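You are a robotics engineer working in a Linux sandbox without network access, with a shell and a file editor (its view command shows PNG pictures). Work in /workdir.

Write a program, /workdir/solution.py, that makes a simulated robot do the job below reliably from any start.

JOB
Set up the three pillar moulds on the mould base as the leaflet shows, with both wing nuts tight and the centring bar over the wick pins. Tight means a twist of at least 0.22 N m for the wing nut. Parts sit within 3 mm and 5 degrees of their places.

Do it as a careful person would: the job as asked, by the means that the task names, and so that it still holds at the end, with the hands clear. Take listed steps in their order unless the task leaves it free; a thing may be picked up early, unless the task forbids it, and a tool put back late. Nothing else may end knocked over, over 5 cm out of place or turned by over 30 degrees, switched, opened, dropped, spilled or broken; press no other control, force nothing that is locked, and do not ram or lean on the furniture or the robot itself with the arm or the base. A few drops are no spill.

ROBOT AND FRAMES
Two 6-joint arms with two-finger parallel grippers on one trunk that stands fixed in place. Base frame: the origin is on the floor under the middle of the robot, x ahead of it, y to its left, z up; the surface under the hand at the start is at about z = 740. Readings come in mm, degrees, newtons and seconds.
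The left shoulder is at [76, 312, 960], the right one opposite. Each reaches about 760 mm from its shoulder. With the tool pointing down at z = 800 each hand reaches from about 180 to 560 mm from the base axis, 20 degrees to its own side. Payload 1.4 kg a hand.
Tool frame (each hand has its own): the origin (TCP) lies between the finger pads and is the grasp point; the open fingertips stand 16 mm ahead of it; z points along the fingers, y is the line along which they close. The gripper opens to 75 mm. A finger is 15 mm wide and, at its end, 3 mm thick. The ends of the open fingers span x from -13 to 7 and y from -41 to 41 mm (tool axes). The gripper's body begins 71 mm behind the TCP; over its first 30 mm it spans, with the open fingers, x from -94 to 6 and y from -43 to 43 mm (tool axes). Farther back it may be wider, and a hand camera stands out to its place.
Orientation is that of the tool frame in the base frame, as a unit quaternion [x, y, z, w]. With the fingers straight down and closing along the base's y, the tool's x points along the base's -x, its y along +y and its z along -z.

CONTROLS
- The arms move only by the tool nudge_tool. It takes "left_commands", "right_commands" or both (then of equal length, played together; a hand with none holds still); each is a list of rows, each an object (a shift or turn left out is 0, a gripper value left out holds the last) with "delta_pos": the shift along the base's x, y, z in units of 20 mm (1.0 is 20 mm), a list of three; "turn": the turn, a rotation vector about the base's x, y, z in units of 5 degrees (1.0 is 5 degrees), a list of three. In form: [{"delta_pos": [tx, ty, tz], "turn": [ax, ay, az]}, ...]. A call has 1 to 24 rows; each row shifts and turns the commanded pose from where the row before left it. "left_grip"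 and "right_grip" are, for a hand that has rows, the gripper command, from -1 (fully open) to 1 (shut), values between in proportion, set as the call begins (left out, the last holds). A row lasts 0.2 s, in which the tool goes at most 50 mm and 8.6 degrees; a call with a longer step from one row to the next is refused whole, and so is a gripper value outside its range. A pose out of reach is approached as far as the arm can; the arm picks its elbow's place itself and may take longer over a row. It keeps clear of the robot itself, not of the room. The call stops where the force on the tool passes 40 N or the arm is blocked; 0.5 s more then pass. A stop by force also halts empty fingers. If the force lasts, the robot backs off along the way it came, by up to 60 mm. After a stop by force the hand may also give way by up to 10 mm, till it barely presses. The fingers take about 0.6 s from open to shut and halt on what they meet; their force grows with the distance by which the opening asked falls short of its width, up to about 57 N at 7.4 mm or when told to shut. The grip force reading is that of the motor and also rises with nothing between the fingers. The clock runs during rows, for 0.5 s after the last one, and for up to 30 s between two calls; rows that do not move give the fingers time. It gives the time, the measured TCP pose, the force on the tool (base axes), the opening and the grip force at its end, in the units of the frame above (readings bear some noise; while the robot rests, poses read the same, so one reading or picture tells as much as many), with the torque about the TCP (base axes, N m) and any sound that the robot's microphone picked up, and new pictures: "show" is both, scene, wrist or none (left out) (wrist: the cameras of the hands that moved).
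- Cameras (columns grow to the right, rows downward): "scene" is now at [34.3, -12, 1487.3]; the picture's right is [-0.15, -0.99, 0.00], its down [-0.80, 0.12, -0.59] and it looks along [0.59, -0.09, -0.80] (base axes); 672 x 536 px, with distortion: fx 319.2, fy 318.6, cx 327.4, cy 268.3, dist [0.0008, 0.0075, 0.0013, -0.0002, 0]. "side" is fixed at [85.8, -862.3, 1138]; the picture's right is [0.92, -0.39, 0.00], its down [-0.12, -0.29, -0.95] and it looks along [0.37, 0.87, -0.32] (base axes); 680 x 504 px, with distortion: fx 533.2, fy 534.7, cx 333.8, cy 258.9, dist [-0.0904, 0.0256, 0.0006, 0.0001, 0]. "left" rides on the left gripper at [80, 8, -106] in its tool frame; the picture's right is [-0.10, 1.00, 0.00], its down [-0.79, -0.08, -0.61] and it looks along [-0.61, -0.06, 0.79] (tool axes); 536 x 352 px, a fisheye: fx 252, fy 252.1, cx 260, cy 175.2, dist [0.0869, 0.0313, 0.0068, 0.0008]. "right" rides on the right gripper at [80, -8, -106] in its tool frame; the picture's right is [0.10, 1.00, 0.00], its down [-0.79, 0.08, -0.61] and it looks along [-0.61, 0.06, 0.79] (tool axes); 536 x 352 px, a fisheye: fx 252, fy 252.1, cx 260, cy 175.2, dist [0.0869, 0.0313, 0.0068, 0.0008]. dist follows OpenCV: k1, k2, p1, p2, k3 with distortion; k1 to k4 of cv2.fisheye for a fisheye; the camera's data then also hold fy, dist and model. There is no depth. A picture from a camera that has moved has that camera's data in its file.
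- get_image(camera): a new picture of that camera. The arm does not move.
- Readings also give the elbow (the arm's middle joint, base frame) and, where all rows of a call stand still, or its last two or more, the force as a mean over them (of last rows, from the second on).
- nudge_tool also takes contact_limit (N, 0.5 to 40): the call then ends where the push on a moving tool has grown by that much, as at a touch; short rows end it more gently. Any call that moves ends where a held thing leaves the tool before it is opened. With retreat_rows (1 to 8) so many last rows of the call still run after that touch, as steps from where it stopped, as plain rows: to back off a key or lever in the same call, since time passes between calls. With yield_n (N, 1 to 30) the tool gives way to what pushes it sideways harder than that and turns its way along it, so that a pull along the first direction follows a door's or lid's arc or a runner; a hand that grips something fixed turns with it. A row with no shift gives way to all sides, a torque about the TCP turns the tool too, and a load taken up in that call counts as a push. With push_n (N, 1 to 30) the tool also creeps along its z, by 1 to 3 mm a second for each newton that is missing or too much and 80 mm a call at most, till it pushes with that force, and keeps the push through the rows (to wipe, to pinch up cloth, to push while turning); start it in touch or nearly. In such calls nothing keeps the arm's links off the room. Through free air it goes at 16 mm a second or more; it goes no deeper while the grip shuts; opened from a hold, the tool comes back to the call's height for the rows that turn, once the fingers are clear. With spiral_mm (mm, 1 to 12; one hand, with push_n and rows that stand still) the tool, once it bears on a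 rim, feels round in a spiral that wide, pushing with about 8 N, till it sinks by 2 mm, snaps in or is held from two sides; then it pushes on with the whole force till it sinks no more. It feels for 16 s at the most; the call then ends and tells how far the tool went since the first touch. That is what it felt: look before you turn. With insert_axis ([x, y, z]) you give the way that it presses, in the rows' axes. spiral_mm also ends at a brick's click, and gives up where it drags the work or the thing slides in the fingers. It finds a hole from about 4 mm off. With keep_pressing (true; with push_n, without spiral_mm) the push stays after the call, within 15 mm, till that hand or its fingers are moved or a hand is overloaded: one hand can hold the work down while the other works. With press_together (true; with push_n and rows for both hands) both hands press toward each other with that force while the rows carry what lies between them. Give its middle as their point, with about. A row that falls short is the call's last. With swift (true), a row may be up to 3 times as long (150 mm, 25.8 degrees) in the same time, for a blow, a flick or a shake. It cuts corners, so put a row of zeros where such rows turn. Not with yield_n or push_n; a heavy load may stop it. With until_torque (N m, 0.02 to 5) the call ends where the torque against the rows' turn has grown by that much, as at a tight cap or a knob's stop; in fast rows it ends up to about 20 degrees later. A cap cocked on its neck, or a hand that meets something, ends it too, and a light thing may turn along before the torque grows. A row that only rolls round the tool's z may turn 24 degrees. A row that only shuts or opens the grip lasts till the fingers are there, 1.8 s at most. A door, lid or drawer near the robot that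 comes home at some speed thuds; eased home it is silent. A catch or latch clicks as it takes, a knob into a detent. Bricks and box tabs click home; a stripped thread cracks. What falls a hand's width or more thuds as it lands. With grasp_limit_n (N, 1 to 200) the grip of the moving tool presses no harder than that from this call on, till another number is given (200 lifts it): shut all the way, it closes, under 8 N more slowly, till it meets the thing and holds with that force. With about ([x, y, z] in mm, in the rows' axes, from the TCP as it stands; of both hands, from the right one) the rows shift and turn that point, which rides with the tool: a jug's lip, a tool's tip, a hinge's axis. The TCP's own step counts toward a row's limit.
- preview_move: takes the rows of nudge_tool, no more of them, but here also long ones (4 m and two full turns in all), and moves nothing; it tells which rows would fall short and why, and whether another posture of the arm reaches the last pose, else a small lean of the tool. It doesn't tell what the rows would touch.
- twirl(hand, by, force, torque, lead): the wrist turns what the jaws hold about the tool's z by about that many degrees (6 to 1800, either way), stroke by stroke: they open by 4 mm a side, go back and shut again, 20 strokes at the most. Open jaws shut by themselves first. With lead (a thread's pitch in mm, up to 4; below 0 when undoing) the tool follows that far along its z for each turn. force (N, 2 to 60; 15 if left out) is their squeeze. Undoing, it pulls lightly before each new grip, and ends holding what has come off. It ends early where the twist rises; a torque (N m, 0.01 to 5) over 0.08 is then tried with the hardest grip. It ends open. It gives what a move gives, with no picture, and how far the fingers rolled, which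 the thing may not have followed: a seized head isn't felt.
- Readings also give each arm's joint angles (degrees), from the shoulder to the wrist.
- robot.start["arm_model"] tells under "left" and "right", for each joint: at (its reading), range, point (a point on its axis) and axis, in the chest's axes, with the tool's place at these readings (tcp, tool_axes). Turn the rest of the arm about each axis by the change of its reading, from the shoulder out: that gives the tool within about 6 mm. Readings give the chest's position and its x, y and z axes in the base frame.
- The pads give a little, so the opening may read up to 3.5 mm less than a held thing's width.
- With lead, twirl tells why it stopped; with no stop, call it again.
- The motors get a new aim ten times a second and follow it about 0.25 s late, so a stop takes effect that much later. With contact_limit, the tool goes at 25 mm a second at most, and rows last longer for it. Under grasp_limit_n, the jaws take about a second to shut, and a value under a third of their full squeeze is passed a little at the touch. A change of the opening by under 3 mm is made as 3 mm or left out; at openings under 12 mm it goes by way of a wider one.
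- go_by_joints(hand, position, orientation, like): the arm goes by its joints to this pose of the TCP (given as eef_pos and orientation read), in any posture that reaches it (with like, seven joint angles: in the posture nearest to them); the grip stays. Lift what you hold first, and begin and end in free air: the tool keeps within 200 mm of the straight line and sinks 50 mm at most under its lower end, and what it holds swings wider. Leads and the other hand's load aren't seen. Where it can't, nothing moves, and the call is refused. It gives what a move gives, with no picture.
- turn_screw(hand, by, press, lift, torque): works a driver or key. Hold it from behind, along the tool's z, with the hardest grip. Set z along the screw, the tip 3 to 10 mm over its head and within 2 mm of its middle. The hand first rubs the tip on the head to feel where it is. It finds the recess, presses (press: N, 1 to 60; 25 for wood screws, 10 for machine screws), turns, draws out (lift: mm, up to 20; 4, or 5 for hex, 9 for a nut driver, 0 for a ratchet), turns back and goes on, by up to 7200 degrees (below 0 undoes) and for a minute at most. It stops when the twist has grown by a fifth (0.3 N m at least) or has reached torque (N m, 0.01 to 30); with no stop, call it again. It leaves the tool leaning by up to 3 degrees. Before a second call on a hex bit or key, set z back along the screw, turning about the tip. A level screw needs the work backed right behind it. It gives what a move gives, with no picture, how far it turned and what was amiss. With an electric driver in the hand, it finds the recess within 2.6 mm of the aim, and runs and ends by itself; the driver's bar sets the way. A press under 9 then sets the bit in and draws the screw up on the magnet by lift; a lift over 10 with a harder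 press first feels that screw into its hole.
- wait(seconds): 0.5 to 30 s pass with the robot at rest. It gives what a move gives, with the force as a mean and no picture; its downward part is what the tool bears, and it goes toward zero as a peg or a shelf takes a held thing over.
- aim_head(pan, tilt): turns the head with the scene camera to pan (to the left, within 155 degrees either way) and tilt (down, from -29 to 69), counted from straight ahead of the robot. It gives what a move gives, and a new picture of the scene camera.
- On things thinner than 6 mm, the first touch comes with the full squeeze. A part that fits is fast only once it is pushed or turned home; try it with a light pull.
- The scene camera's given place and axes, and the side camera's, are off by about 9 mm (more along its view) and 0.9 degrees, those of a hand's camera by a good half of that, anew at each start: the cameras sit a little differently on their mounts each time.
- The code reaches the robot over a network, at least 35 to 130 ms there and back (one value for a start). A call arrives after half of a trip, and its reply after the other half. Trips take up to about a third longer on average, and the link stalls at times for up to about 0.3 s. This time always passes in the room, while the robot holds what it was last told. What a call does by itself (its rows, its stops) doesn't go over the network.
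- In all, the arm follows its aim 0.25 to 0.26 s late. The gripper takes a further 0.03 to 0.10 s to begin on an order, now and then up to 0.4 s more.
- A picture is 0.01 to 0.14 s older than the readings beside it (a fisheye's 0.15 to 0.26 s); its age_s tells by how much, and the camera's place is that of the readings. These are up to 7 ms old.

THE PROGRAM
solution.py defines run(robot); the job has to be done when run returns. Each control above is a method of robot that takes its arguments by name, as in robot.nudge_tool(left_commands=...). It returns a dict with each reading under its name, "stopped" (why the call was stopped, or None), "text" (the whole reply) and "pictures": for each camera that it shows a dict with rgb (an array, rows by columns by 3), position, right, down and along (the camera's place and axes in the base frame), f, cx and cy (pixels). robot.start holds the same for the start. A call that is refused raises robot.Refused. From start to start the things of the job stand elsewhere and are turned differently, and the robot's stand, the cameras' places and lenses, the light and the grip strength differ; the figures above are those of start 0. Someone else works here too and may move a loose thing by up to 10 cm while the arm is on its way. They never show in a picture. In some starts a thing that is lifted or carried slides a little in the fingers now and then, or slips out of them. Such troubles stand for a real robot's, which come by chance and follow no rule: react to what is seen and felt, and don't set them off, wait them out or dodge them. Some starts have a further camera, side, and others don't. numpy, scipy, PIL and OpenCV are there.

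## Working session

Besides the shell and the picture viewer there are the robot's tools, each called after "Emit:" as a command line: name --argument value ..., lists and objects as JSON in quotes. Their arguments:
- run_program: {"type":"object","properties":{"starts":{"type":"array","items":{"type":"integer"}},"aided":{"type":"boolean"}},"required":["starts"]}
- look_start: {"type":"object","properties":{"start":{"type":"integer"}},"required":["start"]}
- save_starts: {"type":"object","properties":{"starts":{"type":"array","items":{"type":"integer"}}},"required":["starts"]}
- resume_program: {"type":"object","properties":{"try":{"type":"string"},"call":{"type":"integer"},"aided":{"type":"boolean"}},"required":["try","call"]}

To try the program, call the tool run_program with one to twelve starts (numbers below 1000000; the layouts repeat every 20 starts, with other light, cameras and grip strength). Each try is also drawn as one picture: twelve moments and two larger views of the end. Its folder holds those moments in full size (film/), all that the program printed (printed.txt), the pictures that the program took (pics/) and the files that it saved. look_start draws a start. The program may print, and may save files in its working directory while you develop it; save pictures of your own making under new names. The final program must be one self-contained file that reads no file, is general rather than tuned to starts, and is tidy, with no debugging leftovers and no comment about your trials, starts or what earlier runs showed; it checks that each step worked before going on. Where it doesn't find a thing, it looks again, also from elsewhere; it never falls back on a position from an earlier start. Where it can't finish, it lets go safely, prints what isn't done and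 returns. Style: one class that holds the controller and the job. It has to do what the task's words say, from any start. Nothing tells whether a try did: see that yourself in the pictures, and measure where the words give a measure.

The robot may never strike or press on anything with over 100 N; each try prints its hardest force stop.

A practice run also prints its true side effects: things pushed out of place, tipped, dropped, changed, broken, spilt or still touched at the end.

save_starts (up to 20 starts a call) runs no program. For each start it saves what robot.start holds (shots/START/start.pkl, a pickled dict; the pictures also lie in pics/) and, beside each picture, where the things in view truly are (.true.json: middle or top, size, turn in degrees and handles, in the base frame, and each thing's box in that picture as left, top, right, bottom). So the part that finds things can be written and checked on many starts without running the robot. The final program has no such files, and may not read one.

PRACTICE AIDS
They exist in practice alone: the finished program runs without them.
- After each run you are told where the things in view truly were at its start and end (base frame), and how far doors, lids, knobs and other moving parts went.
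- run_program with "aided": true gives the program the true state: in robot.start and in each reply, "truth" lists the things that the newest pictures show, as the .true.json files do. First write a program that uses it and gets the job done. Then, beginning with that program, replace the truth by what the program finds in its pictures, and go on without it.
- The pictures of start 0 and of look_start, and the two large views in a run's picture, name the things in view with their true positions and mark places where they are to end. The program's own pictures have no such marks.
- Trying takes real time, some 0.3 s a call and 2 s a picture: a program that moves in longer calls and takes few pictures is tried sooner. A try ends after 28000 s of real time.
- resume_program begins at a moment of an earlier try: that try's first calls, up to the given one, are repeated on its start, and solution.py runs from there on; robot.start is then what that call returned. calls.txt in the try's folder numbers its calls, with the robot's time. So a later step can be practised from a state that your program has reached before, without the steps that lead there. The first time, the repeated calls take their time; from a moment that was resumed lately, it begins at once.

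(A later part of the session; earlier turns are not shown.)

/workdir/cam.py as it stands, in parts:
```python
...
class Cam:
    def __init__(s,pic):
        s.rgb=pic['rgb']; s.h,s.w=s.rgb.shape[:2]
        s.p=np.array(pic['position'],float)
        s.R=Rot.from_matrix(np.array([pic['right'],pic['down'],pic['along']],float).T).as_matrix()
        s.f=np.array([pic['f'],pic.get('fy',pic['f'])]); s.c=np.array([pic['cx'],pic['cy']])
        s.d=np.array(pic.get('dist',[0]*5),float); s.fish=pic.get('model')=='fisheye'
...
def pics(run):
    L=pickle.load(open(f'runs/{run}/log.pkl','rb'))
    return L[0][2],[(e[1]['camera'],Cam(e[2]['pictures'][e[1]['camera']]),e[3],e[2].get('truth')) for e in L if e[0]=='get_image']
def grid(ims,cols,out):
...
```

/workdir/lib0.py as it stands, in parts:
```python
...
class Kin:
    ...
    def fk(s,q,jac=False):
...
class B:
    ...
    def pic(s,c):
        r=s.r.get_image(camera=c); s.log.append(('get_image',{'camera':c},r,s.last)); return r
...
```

```bash
cd /workdir; cat > vis.py <<'E'
from types import SimpleNamespace as Bag

import cv2
import numpy as np
from scipy.spatial import ConvexHull
from scipy.spatial.transform import Rotation

X, Y, Z = np.eye(3)


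def unit(v):
    v = np.asarray(v, float)
    return v / (np.linalg.norm(v, axis=-1, keepdims=True) + 1e-12)


def turn(v):
    """Rotation matrix of a rotation vector in degrees."""
    return cv2.Rodrigues(np.radians(np.asarray(v, float)))[0]


def turn_of(R):
    return Rotation.from_matrix(R).as_rotvec(degrees=True)


def frame(p=(0, 0, 0), R=None):
    T = np.eye(4)
    T[:3, 3] = p
    if R is not None:
        T[:3, :3] = R
    return T


def inv(T):
    return frame(-T[:3, 3] @ T[:3, :3], T[:3, :3].T)


def put(T, P):
    return np.asarray(P, float) @ T[:3, :3].T + T[:3, 3]


def moved(T, d):
    """T shifted by d[:3] and turned by d[3:] about its own origin, in outer axes."""
    return frame(T[:3, 3] + d[:3], turn(d[3:]) @ T[:3, :3])


def gap(A, B):
    """The d with moved(B, d) == A."""
    return np.r_[A[:3, 3] - B[:3, 3], turn_of(A[:3, :3] @ B[:3, :3].T)]


def solid(points, sign=1, style='step', pitch=3.0):
    """A convex body (sign 1) or cavity (sign -1) with sample points along its edges."""
    points = np.asarray(points, float)
    hull = ConvexHull(points)
    normals = hull.equations[:, :3]
    rows = []
    for i, face in enumerate(hull.simplices):
        for k, j in enumerate(hull.neighbors[i]):
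            if j > i and normals[i] @ normals[j] < .99999:
                a, b = points[np.delete(face, k)]
                length = np.linalg.norm(b - a)
                n = max(1, round(length / pitch))
                rows += [np.r_[a + (b - a) * (s + .5) / n, (b - a) / length, normals[i], normals[j], length / n]
                         for s in range(n)]
    return Bag(sign=sign, style=style, planes=np.unique(hull.equations.round(5), axis=0), edges=np.array(rows),
               points=points[hull.vertices], centre=points.mean(0),
               reach=np.linalg.norm(points - points.mean(0), axis=1).max())


def ring(r, z, x=0., n=None):
    a = np.linspace(0, 2 * np.pi, n or (48 if r > 12 else 24 if r > 3 else 16), endpoint=False)
    r = r / np.cos(a[1] / 2) ** .7
    return np.c_[x + r * np.cos(a), r * np.sin(a), z + 0 * a]


def rod(r, z0, z1, x=0., r1=None, **more):
    low = ring(r, z0, x)
    return solid(np.r_[low, ring(r1 or r, z1, x, len(low))], **more)


def box(xs, ys, zs, **more):
    return solid([(x, y, z) for x in xs for y in ys for z in zs], **more)


def depth_in(solids, P, D, start=.15, end=None):
    """How much material the rays P + t D pass for t from start to end."""
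    total = np.zeros(len(P))
    end = np.full(len(P), 1e4) if end is None else end
    for s in solids:
        w = s.centre - P
        near = np.flatnonzero((w * w).sum(1) - (w * D).sum(1) ** 2 < s.reach ** 2)
        if len(near):
            rate = D[near] @ s.planes[:, :3].T
            t = -(P[near] @ s.planes[:, :3].T + s.planes[:, 3]) / np.where(abs(rate) < 1e-9, 1e-9, rate)
            t0 = np.maximum(np.where(rate <= -1e-9, t, -1e9).max(1), start)
            t1 = np.minimum(np.where(rate > -1e-9, t, 1e9).min(1), end[near])
            total[near] += s.sign * np.maximum(t1 - t0, 0)
    return total


def make_view(pic):
    rgb = pic['rgb']
    axes = Rotation.from_matrix(np.array([pic['right'], pic['down'], pic['along']], float).T).as_matrix()
    v = Bag(rgb=rgb, T=frame(pic['position'], axes), f=np.array([pic['f'], pic.get('fy', pic['f'])]),
            c=np.array([pic['cx'], pic['cy']]), k=np.array(pic.get('dist', np.zeros(5)), float),
            fish=pic.get('model') == 'fisheye', size=np.array(rgb.shape[1::-1]))
    smooth = cv2.GaussianBlur(rgb.astype(np.float32), (0, 0), .6)
    r, g, b = np.moveaxis(smooth, 2, 0)
    level = np.percentile(g, 80)
    v.smooth, v.level = smooth, level
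    v.lab = np.dstack([(r + g + b) / 3, 1.6 * (r - g), 1.1 * ((r + g) / 2 - b)]) * np.float32(180 / level)
    v.free = np.ones(rgb.shape[:2], np.uint8)
    if v.fish:
        dark = ((smooth.max(2) < .48 * level) & (np.ptp(smooth, axis=2) < .12 * level)).astype(np.uint8)
        _, labels = cv2.connectedComponents(cv2.morphologyEx(dark, cv2.MORPH_OPEN, np.ones((3, 3))))
        hand = np.isin(labels, np.setdiff1d(labels[-70:, 180:340], [0])).astype(np.uint8)
        v.hand = hand
        v.free = 1 - cv2.dilate(hand, np.ones((7, 7)))
    return v


def lens(v, C):
    """Pixels of points given in the camera's frame."""
    k = v.k
    if v.fish:
        r = np.hypot(C[..., 0], C[..., 1]) + 1e-9
        t = np.minimum(np.arctan2(r, C[..., 2]), 1.6)
        m = t * np.polyval([k[3], k[2], k[1], k[0], 1], t * t) / r
        return C[..., :2] * m[..., None] * v.f + v.c
    x, y = np.moveaxis(np.clip(C[..., :2] / np.maximum(C[..., 2:], 1), -2, 2), -1, 0)
    rr = x * x + y * y
    m = np.polyval([k[4], k[1], k[0], 1], rr)
    return np.stack([x * m + 2 * k[2] * x * y + k[3] * (rr + 2 * x * x),
                     y * m + 2 * k[3] * x * y + k[2] * (rr + 2 * y * y)], -1) * v.f + v.c


def pixel(v, P):
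    return lens(v, put(inv(v.T), P))


def ray(v, uv):
    uv = np.asarray(uv, float)
    w = (uv - v.c) / v.f
    for _ in range(40):
        r = np.linalg.norm(w, axis=-1, keepdims=True) + 1e-9
        C = np.concatenate([w * np.sin(r) / r, np.cos(r)] if v.fish else [w, r * 0 + 1], -1)
        w = w + .5 * (uv - lens(v, C * 100)) / v.f
    return unit(C) @ v.T[:3, :3].T


def at_height(v, uv, z):
    d = ray(v, uv)
    return v.T[:3, 3] + d * ((z - v.T[2, 3]) / np.minimum(d[..., 2], -.05))[..., None]


def sample(image, uv):
    flat = uv.reshape(-1, 2).astype(np.float32)
    flat = np.r_[flat, np.zeros((-len(flat) % 512, 2), np.float32)].reshape(-1, 512, 2)
    out = cv2.remap(image, flat, None, cv2.INTER_LINEAR, borderMode=cv2.BORDER_REPLICATE)
    return out.reshape((-1,) + image.shape[2:])[:uv.size // 2].reshape(uv.shape[:-1] + image.shape[2:])


def outline(v, shape, T, others=()):
    """The edge points of a shape at T that the view should show."""
    eye = put(inv(T), v.T[:3, 3])
    parts = []
    for i, s in enumerate(shape):
        if s.style:
            e = s.edges
            d = eye - e[:, :3]
            limb = (d * e[:, 6:9]).sum(1) * (d * e[:, 9:12]).sum(1) < 0
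            sharp = (e[:, 6:9] * e[:, 9:12]).sum(1) < .8
            keep = sharp | (limb & (s.sign > 0))
            if s.style != 'step':
                keep = (e[:, 2] > s.points[:, 2].max() - .01)
            parts.append(np.c_[e[keep], np.full(keep.sum(), s.style == 'line'), np.full(keep.sum(), i)])
    e = np.concatenate(parts)
    P = put(T, e[:, :3])
    uv = pixel(v, P)
    along = pixel(v, P + .1 * e[:, 3:6] @ T[:3, :3].T) - uv
    ok = ((uv > 3) & (uv < v.size - 4)).all(1)
    ok[ok] = v.free[tuple(uv[ok, ::-1].round().astype(int).T)] > 0
    for body, at in [(shape, T), *others]:
        Q = put(inv(at), P[ok])
        D = put(inv(at), v.T[:3, 3]) - Q
        ok[ok] = depth_in(body, Q, unit(D), end=np.linalg.norm(D, axis=1)) < .3
    e, uv, along = e[ok], uv[ok], along[ok]
    return Bag(P=e[:, :3], tangent=e[:, 3:6], uv=uv, normal=unit(along[:, ::-1] * [1, -1]), line=e[:, 13] > 0,
               part=e[:, 14].astype(int), span=np.minimum(np.linalg.norm(along, axis=1) * 10 * e[:, 12], 6))


def profiles(v, o, reach, image=None):
    """Edge strength across each outline point, every half pixel."""
    s = np.arange(-2 * reach - 3, 2 * reach + 3.1) / 2
    along = o.normal[:, ::-1] * [1, -1]
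    uv = o.uv[:, None, None] + o.normal[:, None, None] * s[:, None, None] + along[:, None, None] * np.c_[[-1, 0, 1]]
    I = sample(v.lab if image is None else image, uv).mean(2)
    if image is not None:
        return s[3:-3], I[:, 4:-2] - I[:, 2:-4]
    step = np.linalg.norm(I[:, 4:-2] - I[:, 2:-4], axis=2)
    dip = np.maximum(np.minimum(I[:, 6:, 0], I[:, :-6, 0]) - I[:, 3:-3, 0], 0)
    dip = np.where(dip > 0, (I[:, 6:, 0] + I[:, :-6, 0]) / 2 - I[:, 3:-3, 0], 0)
    return s[3:-3], np.where(o.line[:, None], dip, step)


def match(v, o, reach):
    """The nearest clear edge across each outline point: its offset in pixels and its weight."""
    s, g = profiles(v, o, reach)
    mid, before, after = g[:, 1:-1], g[:, :-2], g[:, 2:]
    worth = (mid >= before) * (mid > after) * mid / (mid + 12) * np.exp(-(s[1:-1] / reach) ** 2)
    i = np.arange(len(g)), worth.argmax(1)
    offset = s[1:-1][i[1]] + .25 * (after[i] - before[i]) / np.maximum(2 * mid[i] - before[i] - after[i], 1e-3)
    weight = (worth[i] > 0) * mid[i] ** 2 / (mid[i] ** 2 + 36)
    return np.clip(offset, -reach, reach), weight


def fit(views, shape, T, spread, others=(), reaches=(5, 3, 2, 2), prior=None):
    """Move the shape till its edges lie on those in the views; spread is how far (mm, degrees) it may be off."""
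    prior = T if prior is None else prior
    stiff = np.diag(1 / np.array(spread, float) ** 2) if np.ndim(spread) == 1 else np.linalg.inv(spread)
    info, score, seen = stiff, 0., 0.
    for reach in reaches:
        marks = []
        for v in views:
            o = outline(v, shape, T, others)
            if len(o.P) > 5:
                offset, weight = match(v, o, reach)
                marks.append((v, o, o.uv + o.normal * offset[:, None], weight * o.span))
        if not marks:
            return Bag(T=T, score=0., seen=0., info=stiff)

        def misses(T):
            return np.concatenate([((pixel(v, put(T, o.P)) - aim) * o.normal).sum(1) for v, o, aim, _ in marks])
        weight = np.concatenate([m[3] for m in marks])
        r = misses(T)
        A = np.array([(misses(moved(T, d)) - r) * 20 for d in np.eye(6) / 20]).T
        d = np.zeros(6)
        for soft in (reach / 2, reach / 3, reach / 4, reach / 5):
            w = .5 * weight / (1 + ((r + A @ d) / soft) ** 2)
            info = A.T @ (A * w[:, None]) + stiff
            d = -np.linalg.solve(info, A.T @ (w * r) + stiff @ gap(T, prior))
        T = moved(T, d)
        seen = sum(m[1].span.sum() for m in marks)
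        score = weight @ np.exp(-(r + A @ d) ** 2) / seen
    return Bag(T=T, score=score, seen=seen, info=info)


def grain(v, blur):
    """Edge direction as a doubled-angle vector that saturates with contrast."""
    if not hasattr(v, 'grain'):
        gx, gy = (cv2.Sobel(v.lab, -1, *d) / 8 for d in ((1, 0), (0, 1)))
        v.grain = np.dstack([(gx * gx - gy * gy).sum(2), 2 * (gx * gy).sum(2)])
        v.grain *= (v.free / ((gx * gx + gy * gy).sum(2) + 30))[..., None]
    return cv2.GaussianBlur(v.grain, (0, 0), blur)


def slide(v, shape, T, reach, others=(), turns=(0,), scales=(1,)):
    """Search shifts of the outline within reach pixels; gives the pose that fits best."""
    o = outline(v, shape, T, others)
    if len(o.P) < 6:
        return T
    field = grain(v, 1.2)
    eye = v.T[:3, 3]
    middle = put(T, o.P).mean(0)
    sight = unit(middle - eye)
    across = unit(np.cross(sight, v.T[:3, 1]))
    plane = np.array([across, np.cross(sight, across)]) * np.linalg.norm(middle - eye) / v.f[0]
    steps = np.arange(-reach, reach + .1, 1.5)
    steps = np.stack(np.meshgrid(steps, steps), -1).reshape(-1, 2)
    double = np.c_[o.normal[:, 0] ** 2 - o.normal[:, 1] ** 2, 2 * o.normal.prod(1)] * o.span[:, None]
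    best = []
    for angle in turns:
        for scale in scales:
            S = frame(middle + (middle - eye) * (scale - 1), turn(sight * angle)) @ frame(-middle) @ T
            P = put(S, o.P)
            uv = pixel(v, P)
            slope = np.array([pixel(v, P + d) - uv for d in plane])
            votes = np.einsum('snk,nk->s', sample(field, uv + np.tensordot(steps, slope, 1)), double)
            votes *= 1 - .15 * (steps ** 2).sum(1) / reach ** 2
            best.append((votes.max(), frame(steps[votes.argmax()] @ plane) @ S))
    return max(best, key=lambda b: b[0])[1]
E
cat > dev.py <<'E'
from vis import *
import pickle
def log(run): return pickle.load(open(f'runs/{run}/log.pkl','rb'))
def pics(run):
    L=log(run); out=[]
    for e in L:
        if e[0]=='get_image':
            v=make_view(e[2]['pictures'][e[1]['camera']]); v.name=e[1]['camera']; v.read=e[3]; v.truth=e[2].get('truth'); out.append(v)
    return L[0][2],out
def grid(ims,cols,out='v/a.png'):
    h=max(i.shape[0] for i in ims);w=max(i.shape[1] for i in ims)
    W=np.zeros((h*((len(ims)+cols-1)//cols),w*cols,3),np.uint8)
    for k,i in enumerate(ims): W[(k//cols)*h:(k//cols)*h+i.shape[0],(k%cols)*w:(k%cols)*w+i.shape[1]]=i
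    cv2.imwrite(out,W[...,::-1])
def draw(v,items,s=1,crop=None,text='',flip=None,size=None):
    """items: (shape,T,others)"""
    os_=[outline(v,*it) for it in items]
    x0,y0,x1,y1=0,0,*v.size
    if crop is not None:
        uv=np.concatenate([o.uv for o in os_]) if crop is True else None
        if crop is True and len(uv):
            c=(uv.min(0)+uv.max(0))/2; h=max(np.ptp(uv,axis=0))/2+12
        elif crop is True: c,h=v.c,100
        else: c,h=np.array(crop[:2]),crop[2]
        x0,y0,x1,y1=c[0]-h,c[1]-h,c[0]+h,c[1]+h; s=(size or 320)/(2*h)
    M=np.array([[s,0,-x0*s],[0,s,-y0*s]],float)
    im=cv2.warpAffine(v.rgb,M,(int(round((x1-x0)*s)),int(round((y1-y0)*s))),flags=cv2.INTER_CUBIC)
    cols=[(0,255,0),(255,255,0),(0,255,255),(255,0,255)]
    for k,o in enumerate(os_):
        for u in ((o.uv-[x0,y0])*s).round().astype(int):
            if 0<=u[1]<im.shape[0] and 0<=u[0]<im.shape[1]: im[u[1]:u[1]+1+(s>2),u[0]:u[0]+1+(s>2)]=cols[k%4]
    if v.fish if flip is None else flip: im=im[::-1,::-1].copy()
    cv2.putText(im,text,(3,14),0,.45,(255,255,0),1)
    return im
E
cat > t2.py <<'E'
from dev import *
from scipy.optimize import least_squares
import time
def base(H=18,px=107,pr=9,sh=100,sr=4,top=116,c=1.0,rz=17.2,hz=16,hr=2.7,L=120,W=42):
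    S=[box((-L,L),(-W,W),(0,H))]
    for x,r in ((60,28.5),(0,24.5),(-60,20.5)):
        S+=[rod(r+c,hz,H,x,sign=-1,style=None),rod(r+c,rz-.001,rz,x,sign=0,style='line'),rod(hr,6,hz,x,sign=-1,style='top')]
    for x in(-px,px): S+=[rod(pr,H,sh,x),rod(sr,sh,top,x)]
    return S
if __name__=='__main__':
  S=base()
  for run,c,yaw in (('003_start18',(412,-57,740),168),('003_start5',(396,-34,740),171)):
    st,V=pics(run); T0=frame(c,turn(Z*yaw)); ims=[]; out=[]
    t=time.time()
    for v in V[:-1]:
        T=slide(v,S,T0,24,turns=(-3,0,3),scales=(.93,.97,1.02))
        f=fit([v],S,T,[20]*3+[5]*3,reaches=(6,5,3,2,2))
        out.append((f.T,f.score,f.info))
        ims.append(draw(v,[(S,f.T)],crop=True,text='%.2f'%f.score,size=270))
    print(time.time()-t, np.round([o[1] for o in out],2))
    pickle.dump(out,open(run+'.pkl','wb'))
  grid(ims[::2][:18],6)
E
python3 t2.py
```

```text
8.309268951416016 [0.69 0.71 0.75 0.76 0.8  0.8  0.73 0.76 0.77 0.82 0.73 0.75 0.73 0.8
 0.76 0.82 0.78 0.74 0.8  0.79 0.78 0.8  0.77 0.74 0.74 0.72 0.76 0.81
 0.7  0.79 0.79 0.78 0.76 0.75 0.79 0.74 0.78 0.75 0.8  0.82 0.81 0.81]
7.937314033508301 [0.7  0.72 0.78 0.8  0.81 0.82 0.77 0.76 0.76 0.79 0.7  0.77 0.73 0.78
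 0.77 0.81 0.77 0.79 0.79 0.79 0.79 0.78 0.78 0.74 0.75 0.72 0.71 0.8
 0.8  0.7  0.78 0.8  0.73 0.76 0.76 0.82 0.76 0.79 0.73 0.74 0.76 0.75]
```

View /workdir/v/a.png

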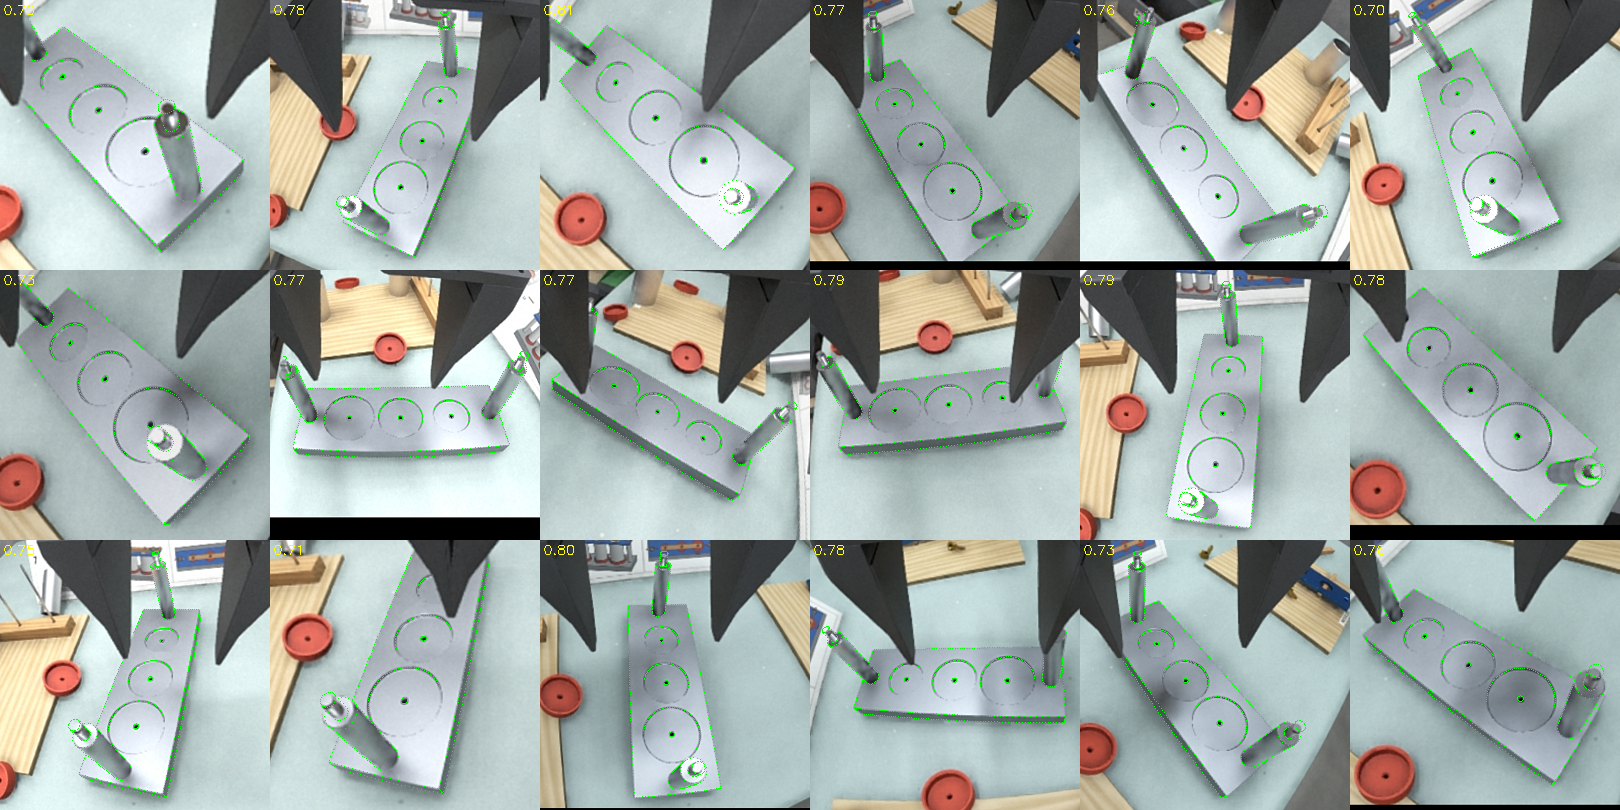

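```bash
cd /workdir; cat >> dev.py <<'E'
from scipy.spatial import cKDTree
def tune(fn,par,groups,spread,its=4,reach=3,others=None,ps=2.0,quiet=False):
    """groups: list of [views,T]; tunes par (dict) and poses"""
    keys=list(par)
    for it in range(its):
        S=fn(**par); dS=[]
        for k in keys:
            S2=fn(**{**par,k:par[k]+1e-3}); dS.append([(cKDTree(np.c_[s.edges[:,:3],abs(s.edges[:,3:6])]),s.edges[:,:3]) for s in S2])
        H=np.eye(len(keys))/ps**2; g=np.zeros(len(keys)); sc=[]
        for gi,G in enumerate(groups):
            ot=others[gi] if others else ()
            f=fit(G[0],S,G[1],spread,others=ot,reaches=(reach,2)); G[1]=T=f.T; sc.append(f.score)
            As=[];rs=[];ws=[]
            for v in G[0]:
                o=outline(v,S,T,ot)
                if len(o.P)<6: continue
                off,w=match(v,o,reach if it<its-1 else 2)
                cols=[((pixel(v,put(moved(T,d),o.P))-o.uv)*o.normal).sum(1)*20 for d in np.eye(6)/20]
                for D in dS:
                    P2=o.P.copy()
                    for i in np.unique(o.part):
                        m=o.part==i; dist,j=D[i][0].query(np.c_[o.P[m],abs(o.tangent[m])]); P2[m]=np.where(dist[:,None]<.02,D[i][1][j],o.P[m])
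                    cols.append(((pixel(v,put(T,P2))-o.uv)*o.normal).sum(1)*1e3)
                As.append(np.array(cols).T); rs.append(-off); ws.append(w*o.span/(1+(off/(1.5 if it<its-2 else .7))**2))
            if not As: continue
            A=np.concatenate(As);r=np.concatenate(rs);w=np.concatenate(ws)
            M=A.T@(A*w[:,None]); b=A.T@(w*r); M[:6,:6]+=np.diag(1/np.array(spread,float)**2)
            K=np.linalg.solve(M[:6,:6],M[:6,6:]); H+=M[6:,6:]-M[6:,:6]@K; g+=b[6:]-K.T@b[:6]
        d=-np.linalg.solve(H,g)
        par={k:par[k]+x for k,x in zip(keys,d)}
        if not quiet or it==its-1: print('%.3f'%np.mean(sc),{k:round(float(x),2) for k,x in par.items()})
    return par
E
cat > t3.py <<'E'
from t2 import *
G=[]
for run in('003_start18','003_start5'):
    st,V=pics(run); G+=[[[v],o[0]] for v,o in zip(V,pickle.load(open(run+'.pkl','rb')))]
par=tune(base,dict(H=18,px=107,pr=9,sh=100,sr=4,top=112,c=1.0,rz=17.2,hz=16,hr=2.7,W=42),G,[20]*3+[5]*3,its=7)
pickle.dump([g[1] for g in G],open('G.pkl','wb'))
S=base(**par)
ims=[]
for g in G[1:60:5]:
    v=g[0][0]; u=pixel(v,put(g[1],[107,0,103])); u2=pixel(v,put(g[1],[60,0,17]))
    ims+=[draw(v,[(S,g[1])],crop=(*u,25),size=200),draw(v,[(S,g[1])],crop=(*u2,45),size=200)]
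grid(ims,8)
E
python3 t3.py
```

```text
0.777 {'H': 18.81, 'px': 106.16, 'pr': 8.8, 'sh': 100.78, 'sr': 3.8, 'top': 112.68, 'c': 1.21, 'rz': 17.41, 'hz': 15.54, 'hr': 2.34, 'W': 41.86}
0.816 {'H': 19.02, 'px': 106.03, 'pr': 8.73, 'sh': 100.88, 'sr': 3.74, 'top': 112.76, 'c': 1.19, 'rz': 17.61, 'hz': 15.73, 'hr': 2.32, 'W': 41.82}
0.819 {'H': 19.16, 'px': 106.01, 'pr': 8.72, 'sh': 100.98, 'sr': 3.72, 'top': 112.87, 'c': 1.18, 'rz': 17.78, 'hz': 15.87, 'hr': 2.32, 'W': 41.81}
0.821 {'H': 19.28, 'px': 106.01, 'pr': 8.72, 'sh': 101.09, 'sr': 3.71, 'top': 112.98, 'c': 1.16, 'rz': 17.93, 'hz': 15.99, 'hr': 2.32, 'W': 41.8}
0.821 {'H': 19.39, 'px': 106.02, 'pr': 8.71, 'sh': 101.21, 'sr': 3.7, 'top': 113.1, 'c': 1.15, 'rz': 18.07, 'hz': 16.1, 'hr': 2.32, 'W': 41.8}
0.822 {'H': 19.46, 'px': 106.02, 'pr': 8.72, 'sh': 101.27, 'sr': 3.74, 'top': 113.09, 'c': 1.13, 'rz': 18.18, 'hz': 16.19, 'hr': 2.31, 'W': 41.79}
0.823 {'H': 19.53, 'px': 106.02, 'pr': 8.72, 'sh': 101.34, 'sr': 3.79, 'top': 113.02, 'c': 1.12, 'rz': 18.28, 'hz': 16.27, 'hr': 2.31, 'W': 41.78}
```

View /workdir/v/a.png

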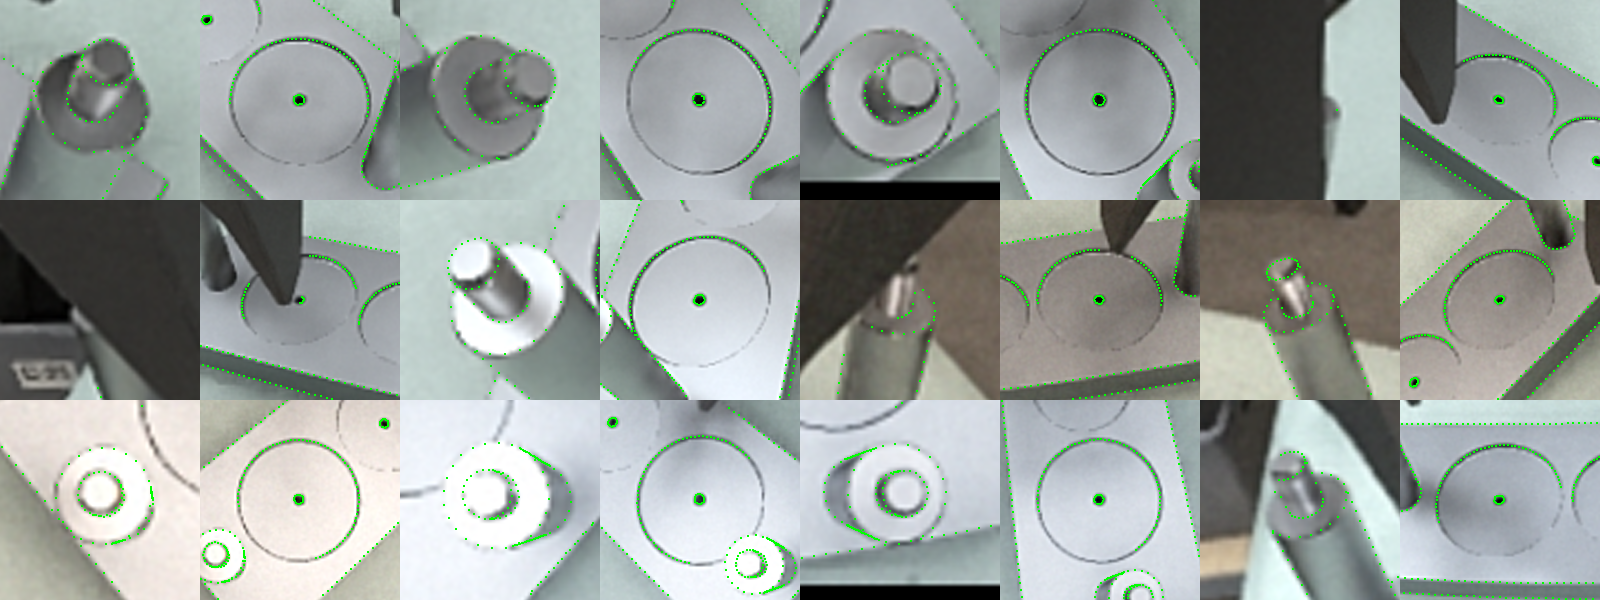

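```bash
cd /workdir; cat > t4.py <<'E'
from dev import *
from lib0 import Kin,J
from scipy.optimize import least_squares
np.set_printoptions(precision=2,suppress=True,linewidth=150)
G=pickle.load(open('G.pkl','rb')); k0=0
for run,c,yaw in (('003_start18',(412,-57,740),168),('003_start5',(396,-34,740),171)):
    st,V=pics(run); V=V[:-1]; Ts=G[k0:k0+len(V)]; k0+=len(V)
    T0=frame(c,turn(Z*yaw))
    K={h:Kin(st,h) for h in('left','right')}
    D=[]; prev={h:K[h].q0 for h in K}; sg={}
    for v,T in zip(V,Ts):
        h=v.name; q=np.array(v.read[h+'_joint angles'])[J]
        if np.abs(q-prev[h]).max()<1: continue
        s=np.sign(q-prev[h]); prev[h]=q
        Tr=frame(v.read[h+'_eef_pos'],Rotation.from_quat(v.read[h+'_orientation']).as_matrix())
        p,R,Jm,P=K[h].fk(q,True)
        # gravity torque, masses at joint points and gripper
        ms=[(.6,(P[1]+P[2])/2,2),(.7,P[2],2),(.5,(P[2]+P[3])/2,3),(.4,P[3],3),(.4,P[4],4),(.4,P[5],5),(.7,p+R@[-35,0,-85],6)]
        tau=np.array([sum(np.cross(x-P[i],[0,0,-9.8*m])@Jm[3:,i] for m,x,l in ms if l>i)/1000 for i in range(6)])
        D.append((h,q,s,tau,v.T,inv(T)@v.T,Tr,Jm))
    for name,use in (('mount',(0,0,0,0)),('off',(1,0,0,0)),('off+sag',(1,1,0,0)),('off+sag+play',(1,1,1,0)),('off+sag+play+gplay',(1,1,1,1))):
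        def res(x):
            B=moved(T0,np.r_[x[0],x[1],0,0,0,x[2]]); out=[]
            for h,q,s,tau,Tc,rel,Tr,Jm in D:
                y=x[3:33] if h=='right' else x[33:63]
                dq=use[0]*y[6:12]+use[1]*y[12:18]*tau+use[2]*y[18:24]*s+use[3]*y[24:30]*np.tanh(tau/.05)
                Tt=frame(*K[h].fk(q+dq))@inv(frame(*K[h].fk(q)))@Tc@frame(y[:3],turn(y[3:6]))
                e=gap(B@rel@frame([0,0,200]),Tt@frame([0,0,200])); out.append(e*[1,1,1,4,4,4])
            return np.r_[np.ravel(out),x[:3]*[2,2,2],x[3:]*.1]
        s=least_squares(res,np.zeros(63)); e=s.fun[:len(D)*6].reshape(-1,6)/[1,1,1,4,4,4]
        print(run,name,'rms',e.std(0),'base',s.x[:3])
        if name in('off','off+sag+play+gplay'):
            for y in (s.x[3:33],s.x[33:63]): print('   mount',y[:6],'off',y[6:12],*(['\n     sag',y[12:18],'play',y[18:24],'g',y[24:]] if use[3] else []))
    print('raw',np.array([gap(T0@d[5]@inv(d[4])@d[6],d[6]) for d in D[::5]]))
E
python3 t4.py
```

```text
003_start18 mount rms [2.04 2.32 1.32 0.56 0.49 0.53] base [0.95 1.   1.88]
003_start18 off rms [0.72 1.03 0.98 0.27 0.2  0.51] base [ 0.89 -0.42  0.63]
   mount [ 3.97 -0.84 17.73 -0.44  0.6  -0.36] off [ 0.68 -0.13  0.85 -1.22  1.27  0.51]
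   mount [ 1.32 -1.13  6.99 -0.41  0.64 -0.72] off [ 0.13 -0.68  1.52 -1.83 -1.07 -0.86]
003_start18 off+sag rms [0.7  0.99 0.74 0.21 0.19 0.48] base [ 0.32 -0.24  0.64]
003_start18 off+sag+play rms [0.63 0.7  0.67 0.18 0.18 0.31] base [ 0.4  -0.22  0.69]
003_start18 off+sag+play+gplay rms [0.63 0.69 0.67 0.18 0.17 0.31] base [ 0.42 -0.22  0.7 ]
   mount [ 2.14 -2.91 19.63 -0.35  1.12 -1.02] off [ 0.71 -0.61  1.18 -1.09  1.24  1.29] 
     sag [ 0.    0.09 -0.33  0.86  1.4   0.92] play [-0.13 -0.01  0.07  0.05 -0.05 -0.33] g [ 0.   -0.61  1.18  0.16 -0.03 -0.04]
   mount [ 1.67 -3.02  9.73 -0.21  0.52 -0.53] off [ 0.18 -1.48  1.25 -1.5  -0.99 -0.45] 
     sag [-0.    0.16 -0.19  0.73  1.69  0.72] play [-0.11 -0.11 -0.11 -0.12 -0.   -0.59] g [-0.   -1.48  1.25 -0.14  0.07  0.1 ]
raw [[ 15.09  -3.47 -12.61  -1.26  -1.75   0.53]
 [  9.99   1.21 -16.87  -1.08  -1.68  -0.05]
 [ 13.46   5.44 -13.39  -1.09  -1.49  -0.12]
 [  0.29  16.78 -14.39  -0.45  -1.18   0.14]
 [ 10.75   6.3  -17.35  -0.25  -1.57  -0.19]
 [  2.3    0.89  -5.81  -1.22  -0.37  -1.04]
 [ -4.68  -7.84  -9.47  -2.21   0.18  -0.16]
 [ -1.11   0.47  -4.92  -1.09  -0.46  -0.72]]
003_start5 mount rms [1.86 1.85 1.35 0.66 0.81 0.35] base [ 2.22 -0.35 -2.56]
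003_start5 off rms [0.69 0.84 0.85 0.22 0.2  0.24] base [-0.45 -0.28 -0.71]
   mount [ 1.36 -0.28 -1.59  0.26  0.53  0.46] off [-0.81  0.23  0.48  0.02 -1.88 -0.22]
   mount [ -1.58  -5.74 -12.92   0.61   0.04   0.11] off [ 0.29 -0.1   1.22 -1.12  1.06  0.82]
003_start5 off+sag rms [0.65 0.78 0.82 0.18 0.15 0.23] base [-0.07 -0.16 -0.66]
003_start5 off+sag+play rms [0.51 0.48 0.77 0.17 0.14 0.16] base [ 0.09 -0.11 -0.69]
003_start5 off+sag+play+gplay rms [0.51 0.48 0.77 0.16 0.14 0.16] base [ 0.1  -0.11 -0.68]
   mount [ 0.33 -1.17 -1.24  0.28  0.8   0.11] off [-0.88  0.01 -0.61  0.05 -1.89  0.13] 
     sag [ 0.    0.04  0.23  0.42 -0.23  1.16] play [-0.15 -0.06  0.04  0.05 -0.08 -0.15] g [-0.    0.01 -0.61  0.13  0.07  0.1 ]
   mount [ -1.04  -7.39 -10.05   0.8   -0.09   0.19] off [ 0.28  0.01  2.72 -1.04  1.15  1.04] 
     sag [ 0.   -0.03 -0.84  1.66  1.86 -0.22] play [-0.1  -0.08 -0.09  0.02 -0.04 -0.21] g [-0.    0.01  2.72 -0.   -0.03 -0.85]
raw [[ -2.13  -1.4   -3.87   1.09   1.58   0.92]
 [  0.34   2.01   1.96   2.2    1.38   0.23]
 [ -3.78   0.42   0.29   1.61   1.33   1.1 ]
 [ -5.31  -1.59  -4.14   0.77   2.22   0.98]
 [ -2.11   0.61  -0.79   1.92   1.88  -0.36]
 [-13.7    2.3    2.58   1.03  -0.25   0.87]
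 [ -0.49  16.12   0.4    1.46  -0.7    1.58]
 [-14.87   1.97   0.93   0.92  -0.38   1.12]]
```

```bash
cd /workdir; cat > t5.py <<'E'
from dev import *
from t2 import base
np.set_printoptions(precision=2,suppress=True,linewidth=150)
S=base(H=20,px=106,pr=8.75,sh=101.8,sr=3.8,top=113.5,c=1.1,rz=18.75,hz=16.75,hr=2.3,W=41.8,L=119.9)
G=pickle.load(open('G.pkl','rb')); k0=0
for run in ('003_start18','003_start5'):
    st,V=pics(run); V=V[:-1]; Ts=G[k0:k0+len(V)]; k0+=len(V)
    for h in('right','left'):
        H=np.zeros((5,5));g=np.zeros(5)
        for v,T in zip(V,Ts):
            if v.name!=h: continue
            T=fit([v],S,T,[20]*3+[5]*3,reaches=(3,2,2)).T
            o=outline(v,S,T); off,w=match(v,o,2)
            cols=[((pixel(v,put(moved(T,d),o.P))-o.uv)*o.normal).sum(1)*20 for d in np.eye(6)/20]
            du=o.uv-v.c; r2=(du**2).sum(1)/v.f[0]**2
            cols+=[(du*o.normal).sum(1)/100,du[:,1]*o.normal[:,1]/100,o.normal[:,0],o.normal[:,1],(du*o.normal).sum(1)*r2/100]
            A=np.array(cols).T; w=w*o.span/(1+(off/.7)**2)
            M=A.T@(A*w[:,None]); b=A.T@(w*off); K=np.linalg.solve(M[:6,:6],M[:6,6:]); H+=M[6:,6:]-M[6:,:6]@K; g+=b[6:]-K.T@b[:6]
        print(run,h,v.f,v.c,'df%,dfy%,dcx,dcy,k1%',np.linalg.solve(H,g),'only f',g[0]/H[0,0])
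ims=[]
for s in (0,5,18):
    st=pickle.load(open(f'shots/{s}/start.pkl','rb'))
    for h in('left','right'):
        v=make_view(st['pictures'][h]); Tr=frame(st[h+'_eef_pos'],Rotation.from_quat(st[h+'_orientation']).as_matrix())
        im=cv2.resize(v.rgb,None,fx=1.5,fy=1.5); im=(255*(im/255.)**.6).astype(np.uint8)
        for u in pixel(v,put(Tr,[[x,y,16] for x in(0,) for y in(-41,-37.5,37.5,41)]+[[0,0,0]])): cv2.circle(im,tuple((u*1.5).round().astype(int)),2,(0,255,0),-1)
        ims.append(im[::-1,::-1][:380,80:720]); 
        print(s,h,v.f,v.c,v.k,(inv(Tr)@v.T)[:3,3],turn_of((inv(Tr)@v.T)[:3,:3]))
grid(ims,2)
E
python3 t5.py
```

```text
003_start18 right [252.  252.1] [260.  175.2] df%,dfy%,dcx,dcy,k1% [ 0.32 -0.02 -1.14 -0.84  0.09] only f 0.32220323025152336
003_start18 left [252.  252.1] [260.  175.2] df%,dfy%,dcx,dcy,k1% [ 0.23  0.1  -1.49 -0.1  -0.06] only f 0.23151155240938212
003_start5 right [252.  252.1] [260.  175.2] df%,dfy%,dcx,dcy,k1% [ 0.43 -0.06 -1.49  0.33  0.14] only f 0.35804016862033455
003_start5 left [252.  252.1] [260.  175.2] df%,dfy%,dcx,dcy,k1% [ 0.11  0.17  0.08 -0.05  0.11] only f 0.28220879716907427
0 left [252.  252.1] [260.  175.2] [0.09 0.03 0.01 0.  ] [  79.57    7.66 -106.55] [-28.34 -31.3   91.82]
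0 right [252.  252.1] [260.  175.2] [0.09 0.03 0.01 0.  ] [  79.42   -7.18 -106.56] [-30.53 -27.75  81.24]
5 left [252.  252.1] [260.  175.2] [0.09 0.03 0.01 0.  ] [  79.29    7.86 -105.99] [-28.56 -31.46  91.66]
5 right [252.  252.1] [260.  175.2] [0.09 0.03 0.01 0.  ] [  79.32   -8.44 -107.1 ] [-30.67 -27.79  81.08]
18 left [252.  252.1] [260.  175.2] [0.09 0.03 0.01 0.  ] [  79.57    8.11 -106.6 ] [-28.5  -31.33  91.75]
18 right [252.  252.1] [260.  175.2] [0.09 0.03 0.01 0.  ] [  78.66   -8.23 -107.04] [-30.67 -27.62  81.04]
```

View /workdir/v/a.png

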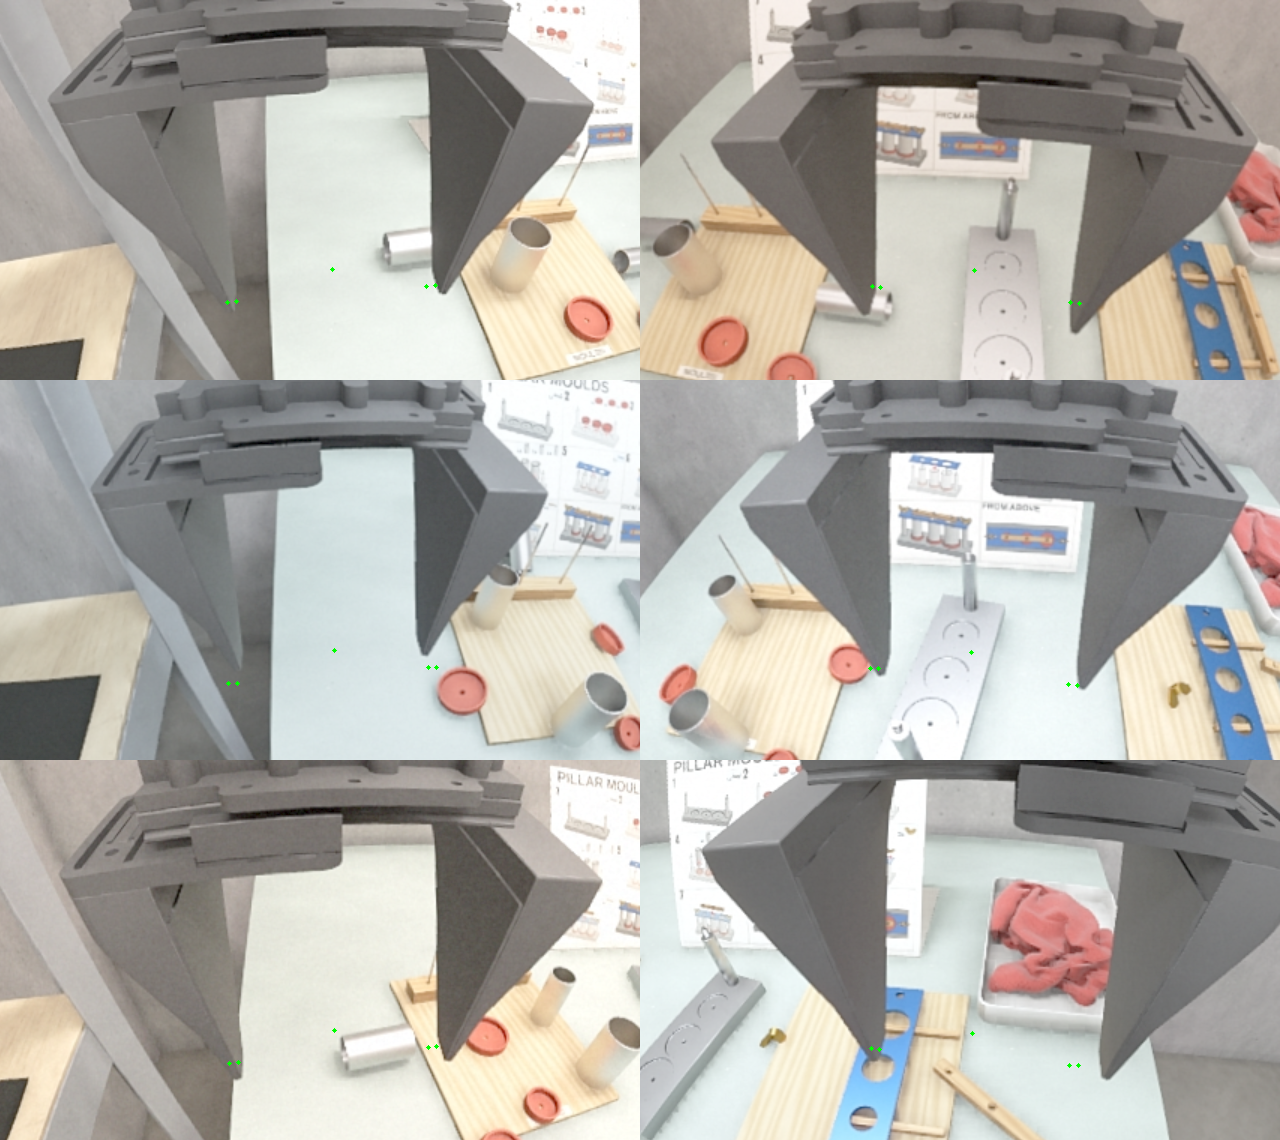

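```bash
cd /workdir; cat > t6.py <<'E'
from dev import *
st,V=pics('003_start5')
ims=[]
for v in V[23:27]:
    im=cv2.resize(v.rgb[::-1,::-1][0:240,100:480],None,fx=2.4,fy=2.4,interpolation=cv2.INTER_CUBIC); im=(255*np.clip(im/170.,0,1)**.8).astype(np.uint8)
    ims.append(im); print(v.read['right_opening'])
grid(ims,2)
E
python3 t6.py
```

```text
75.0
50.1
25.0
0.0
```

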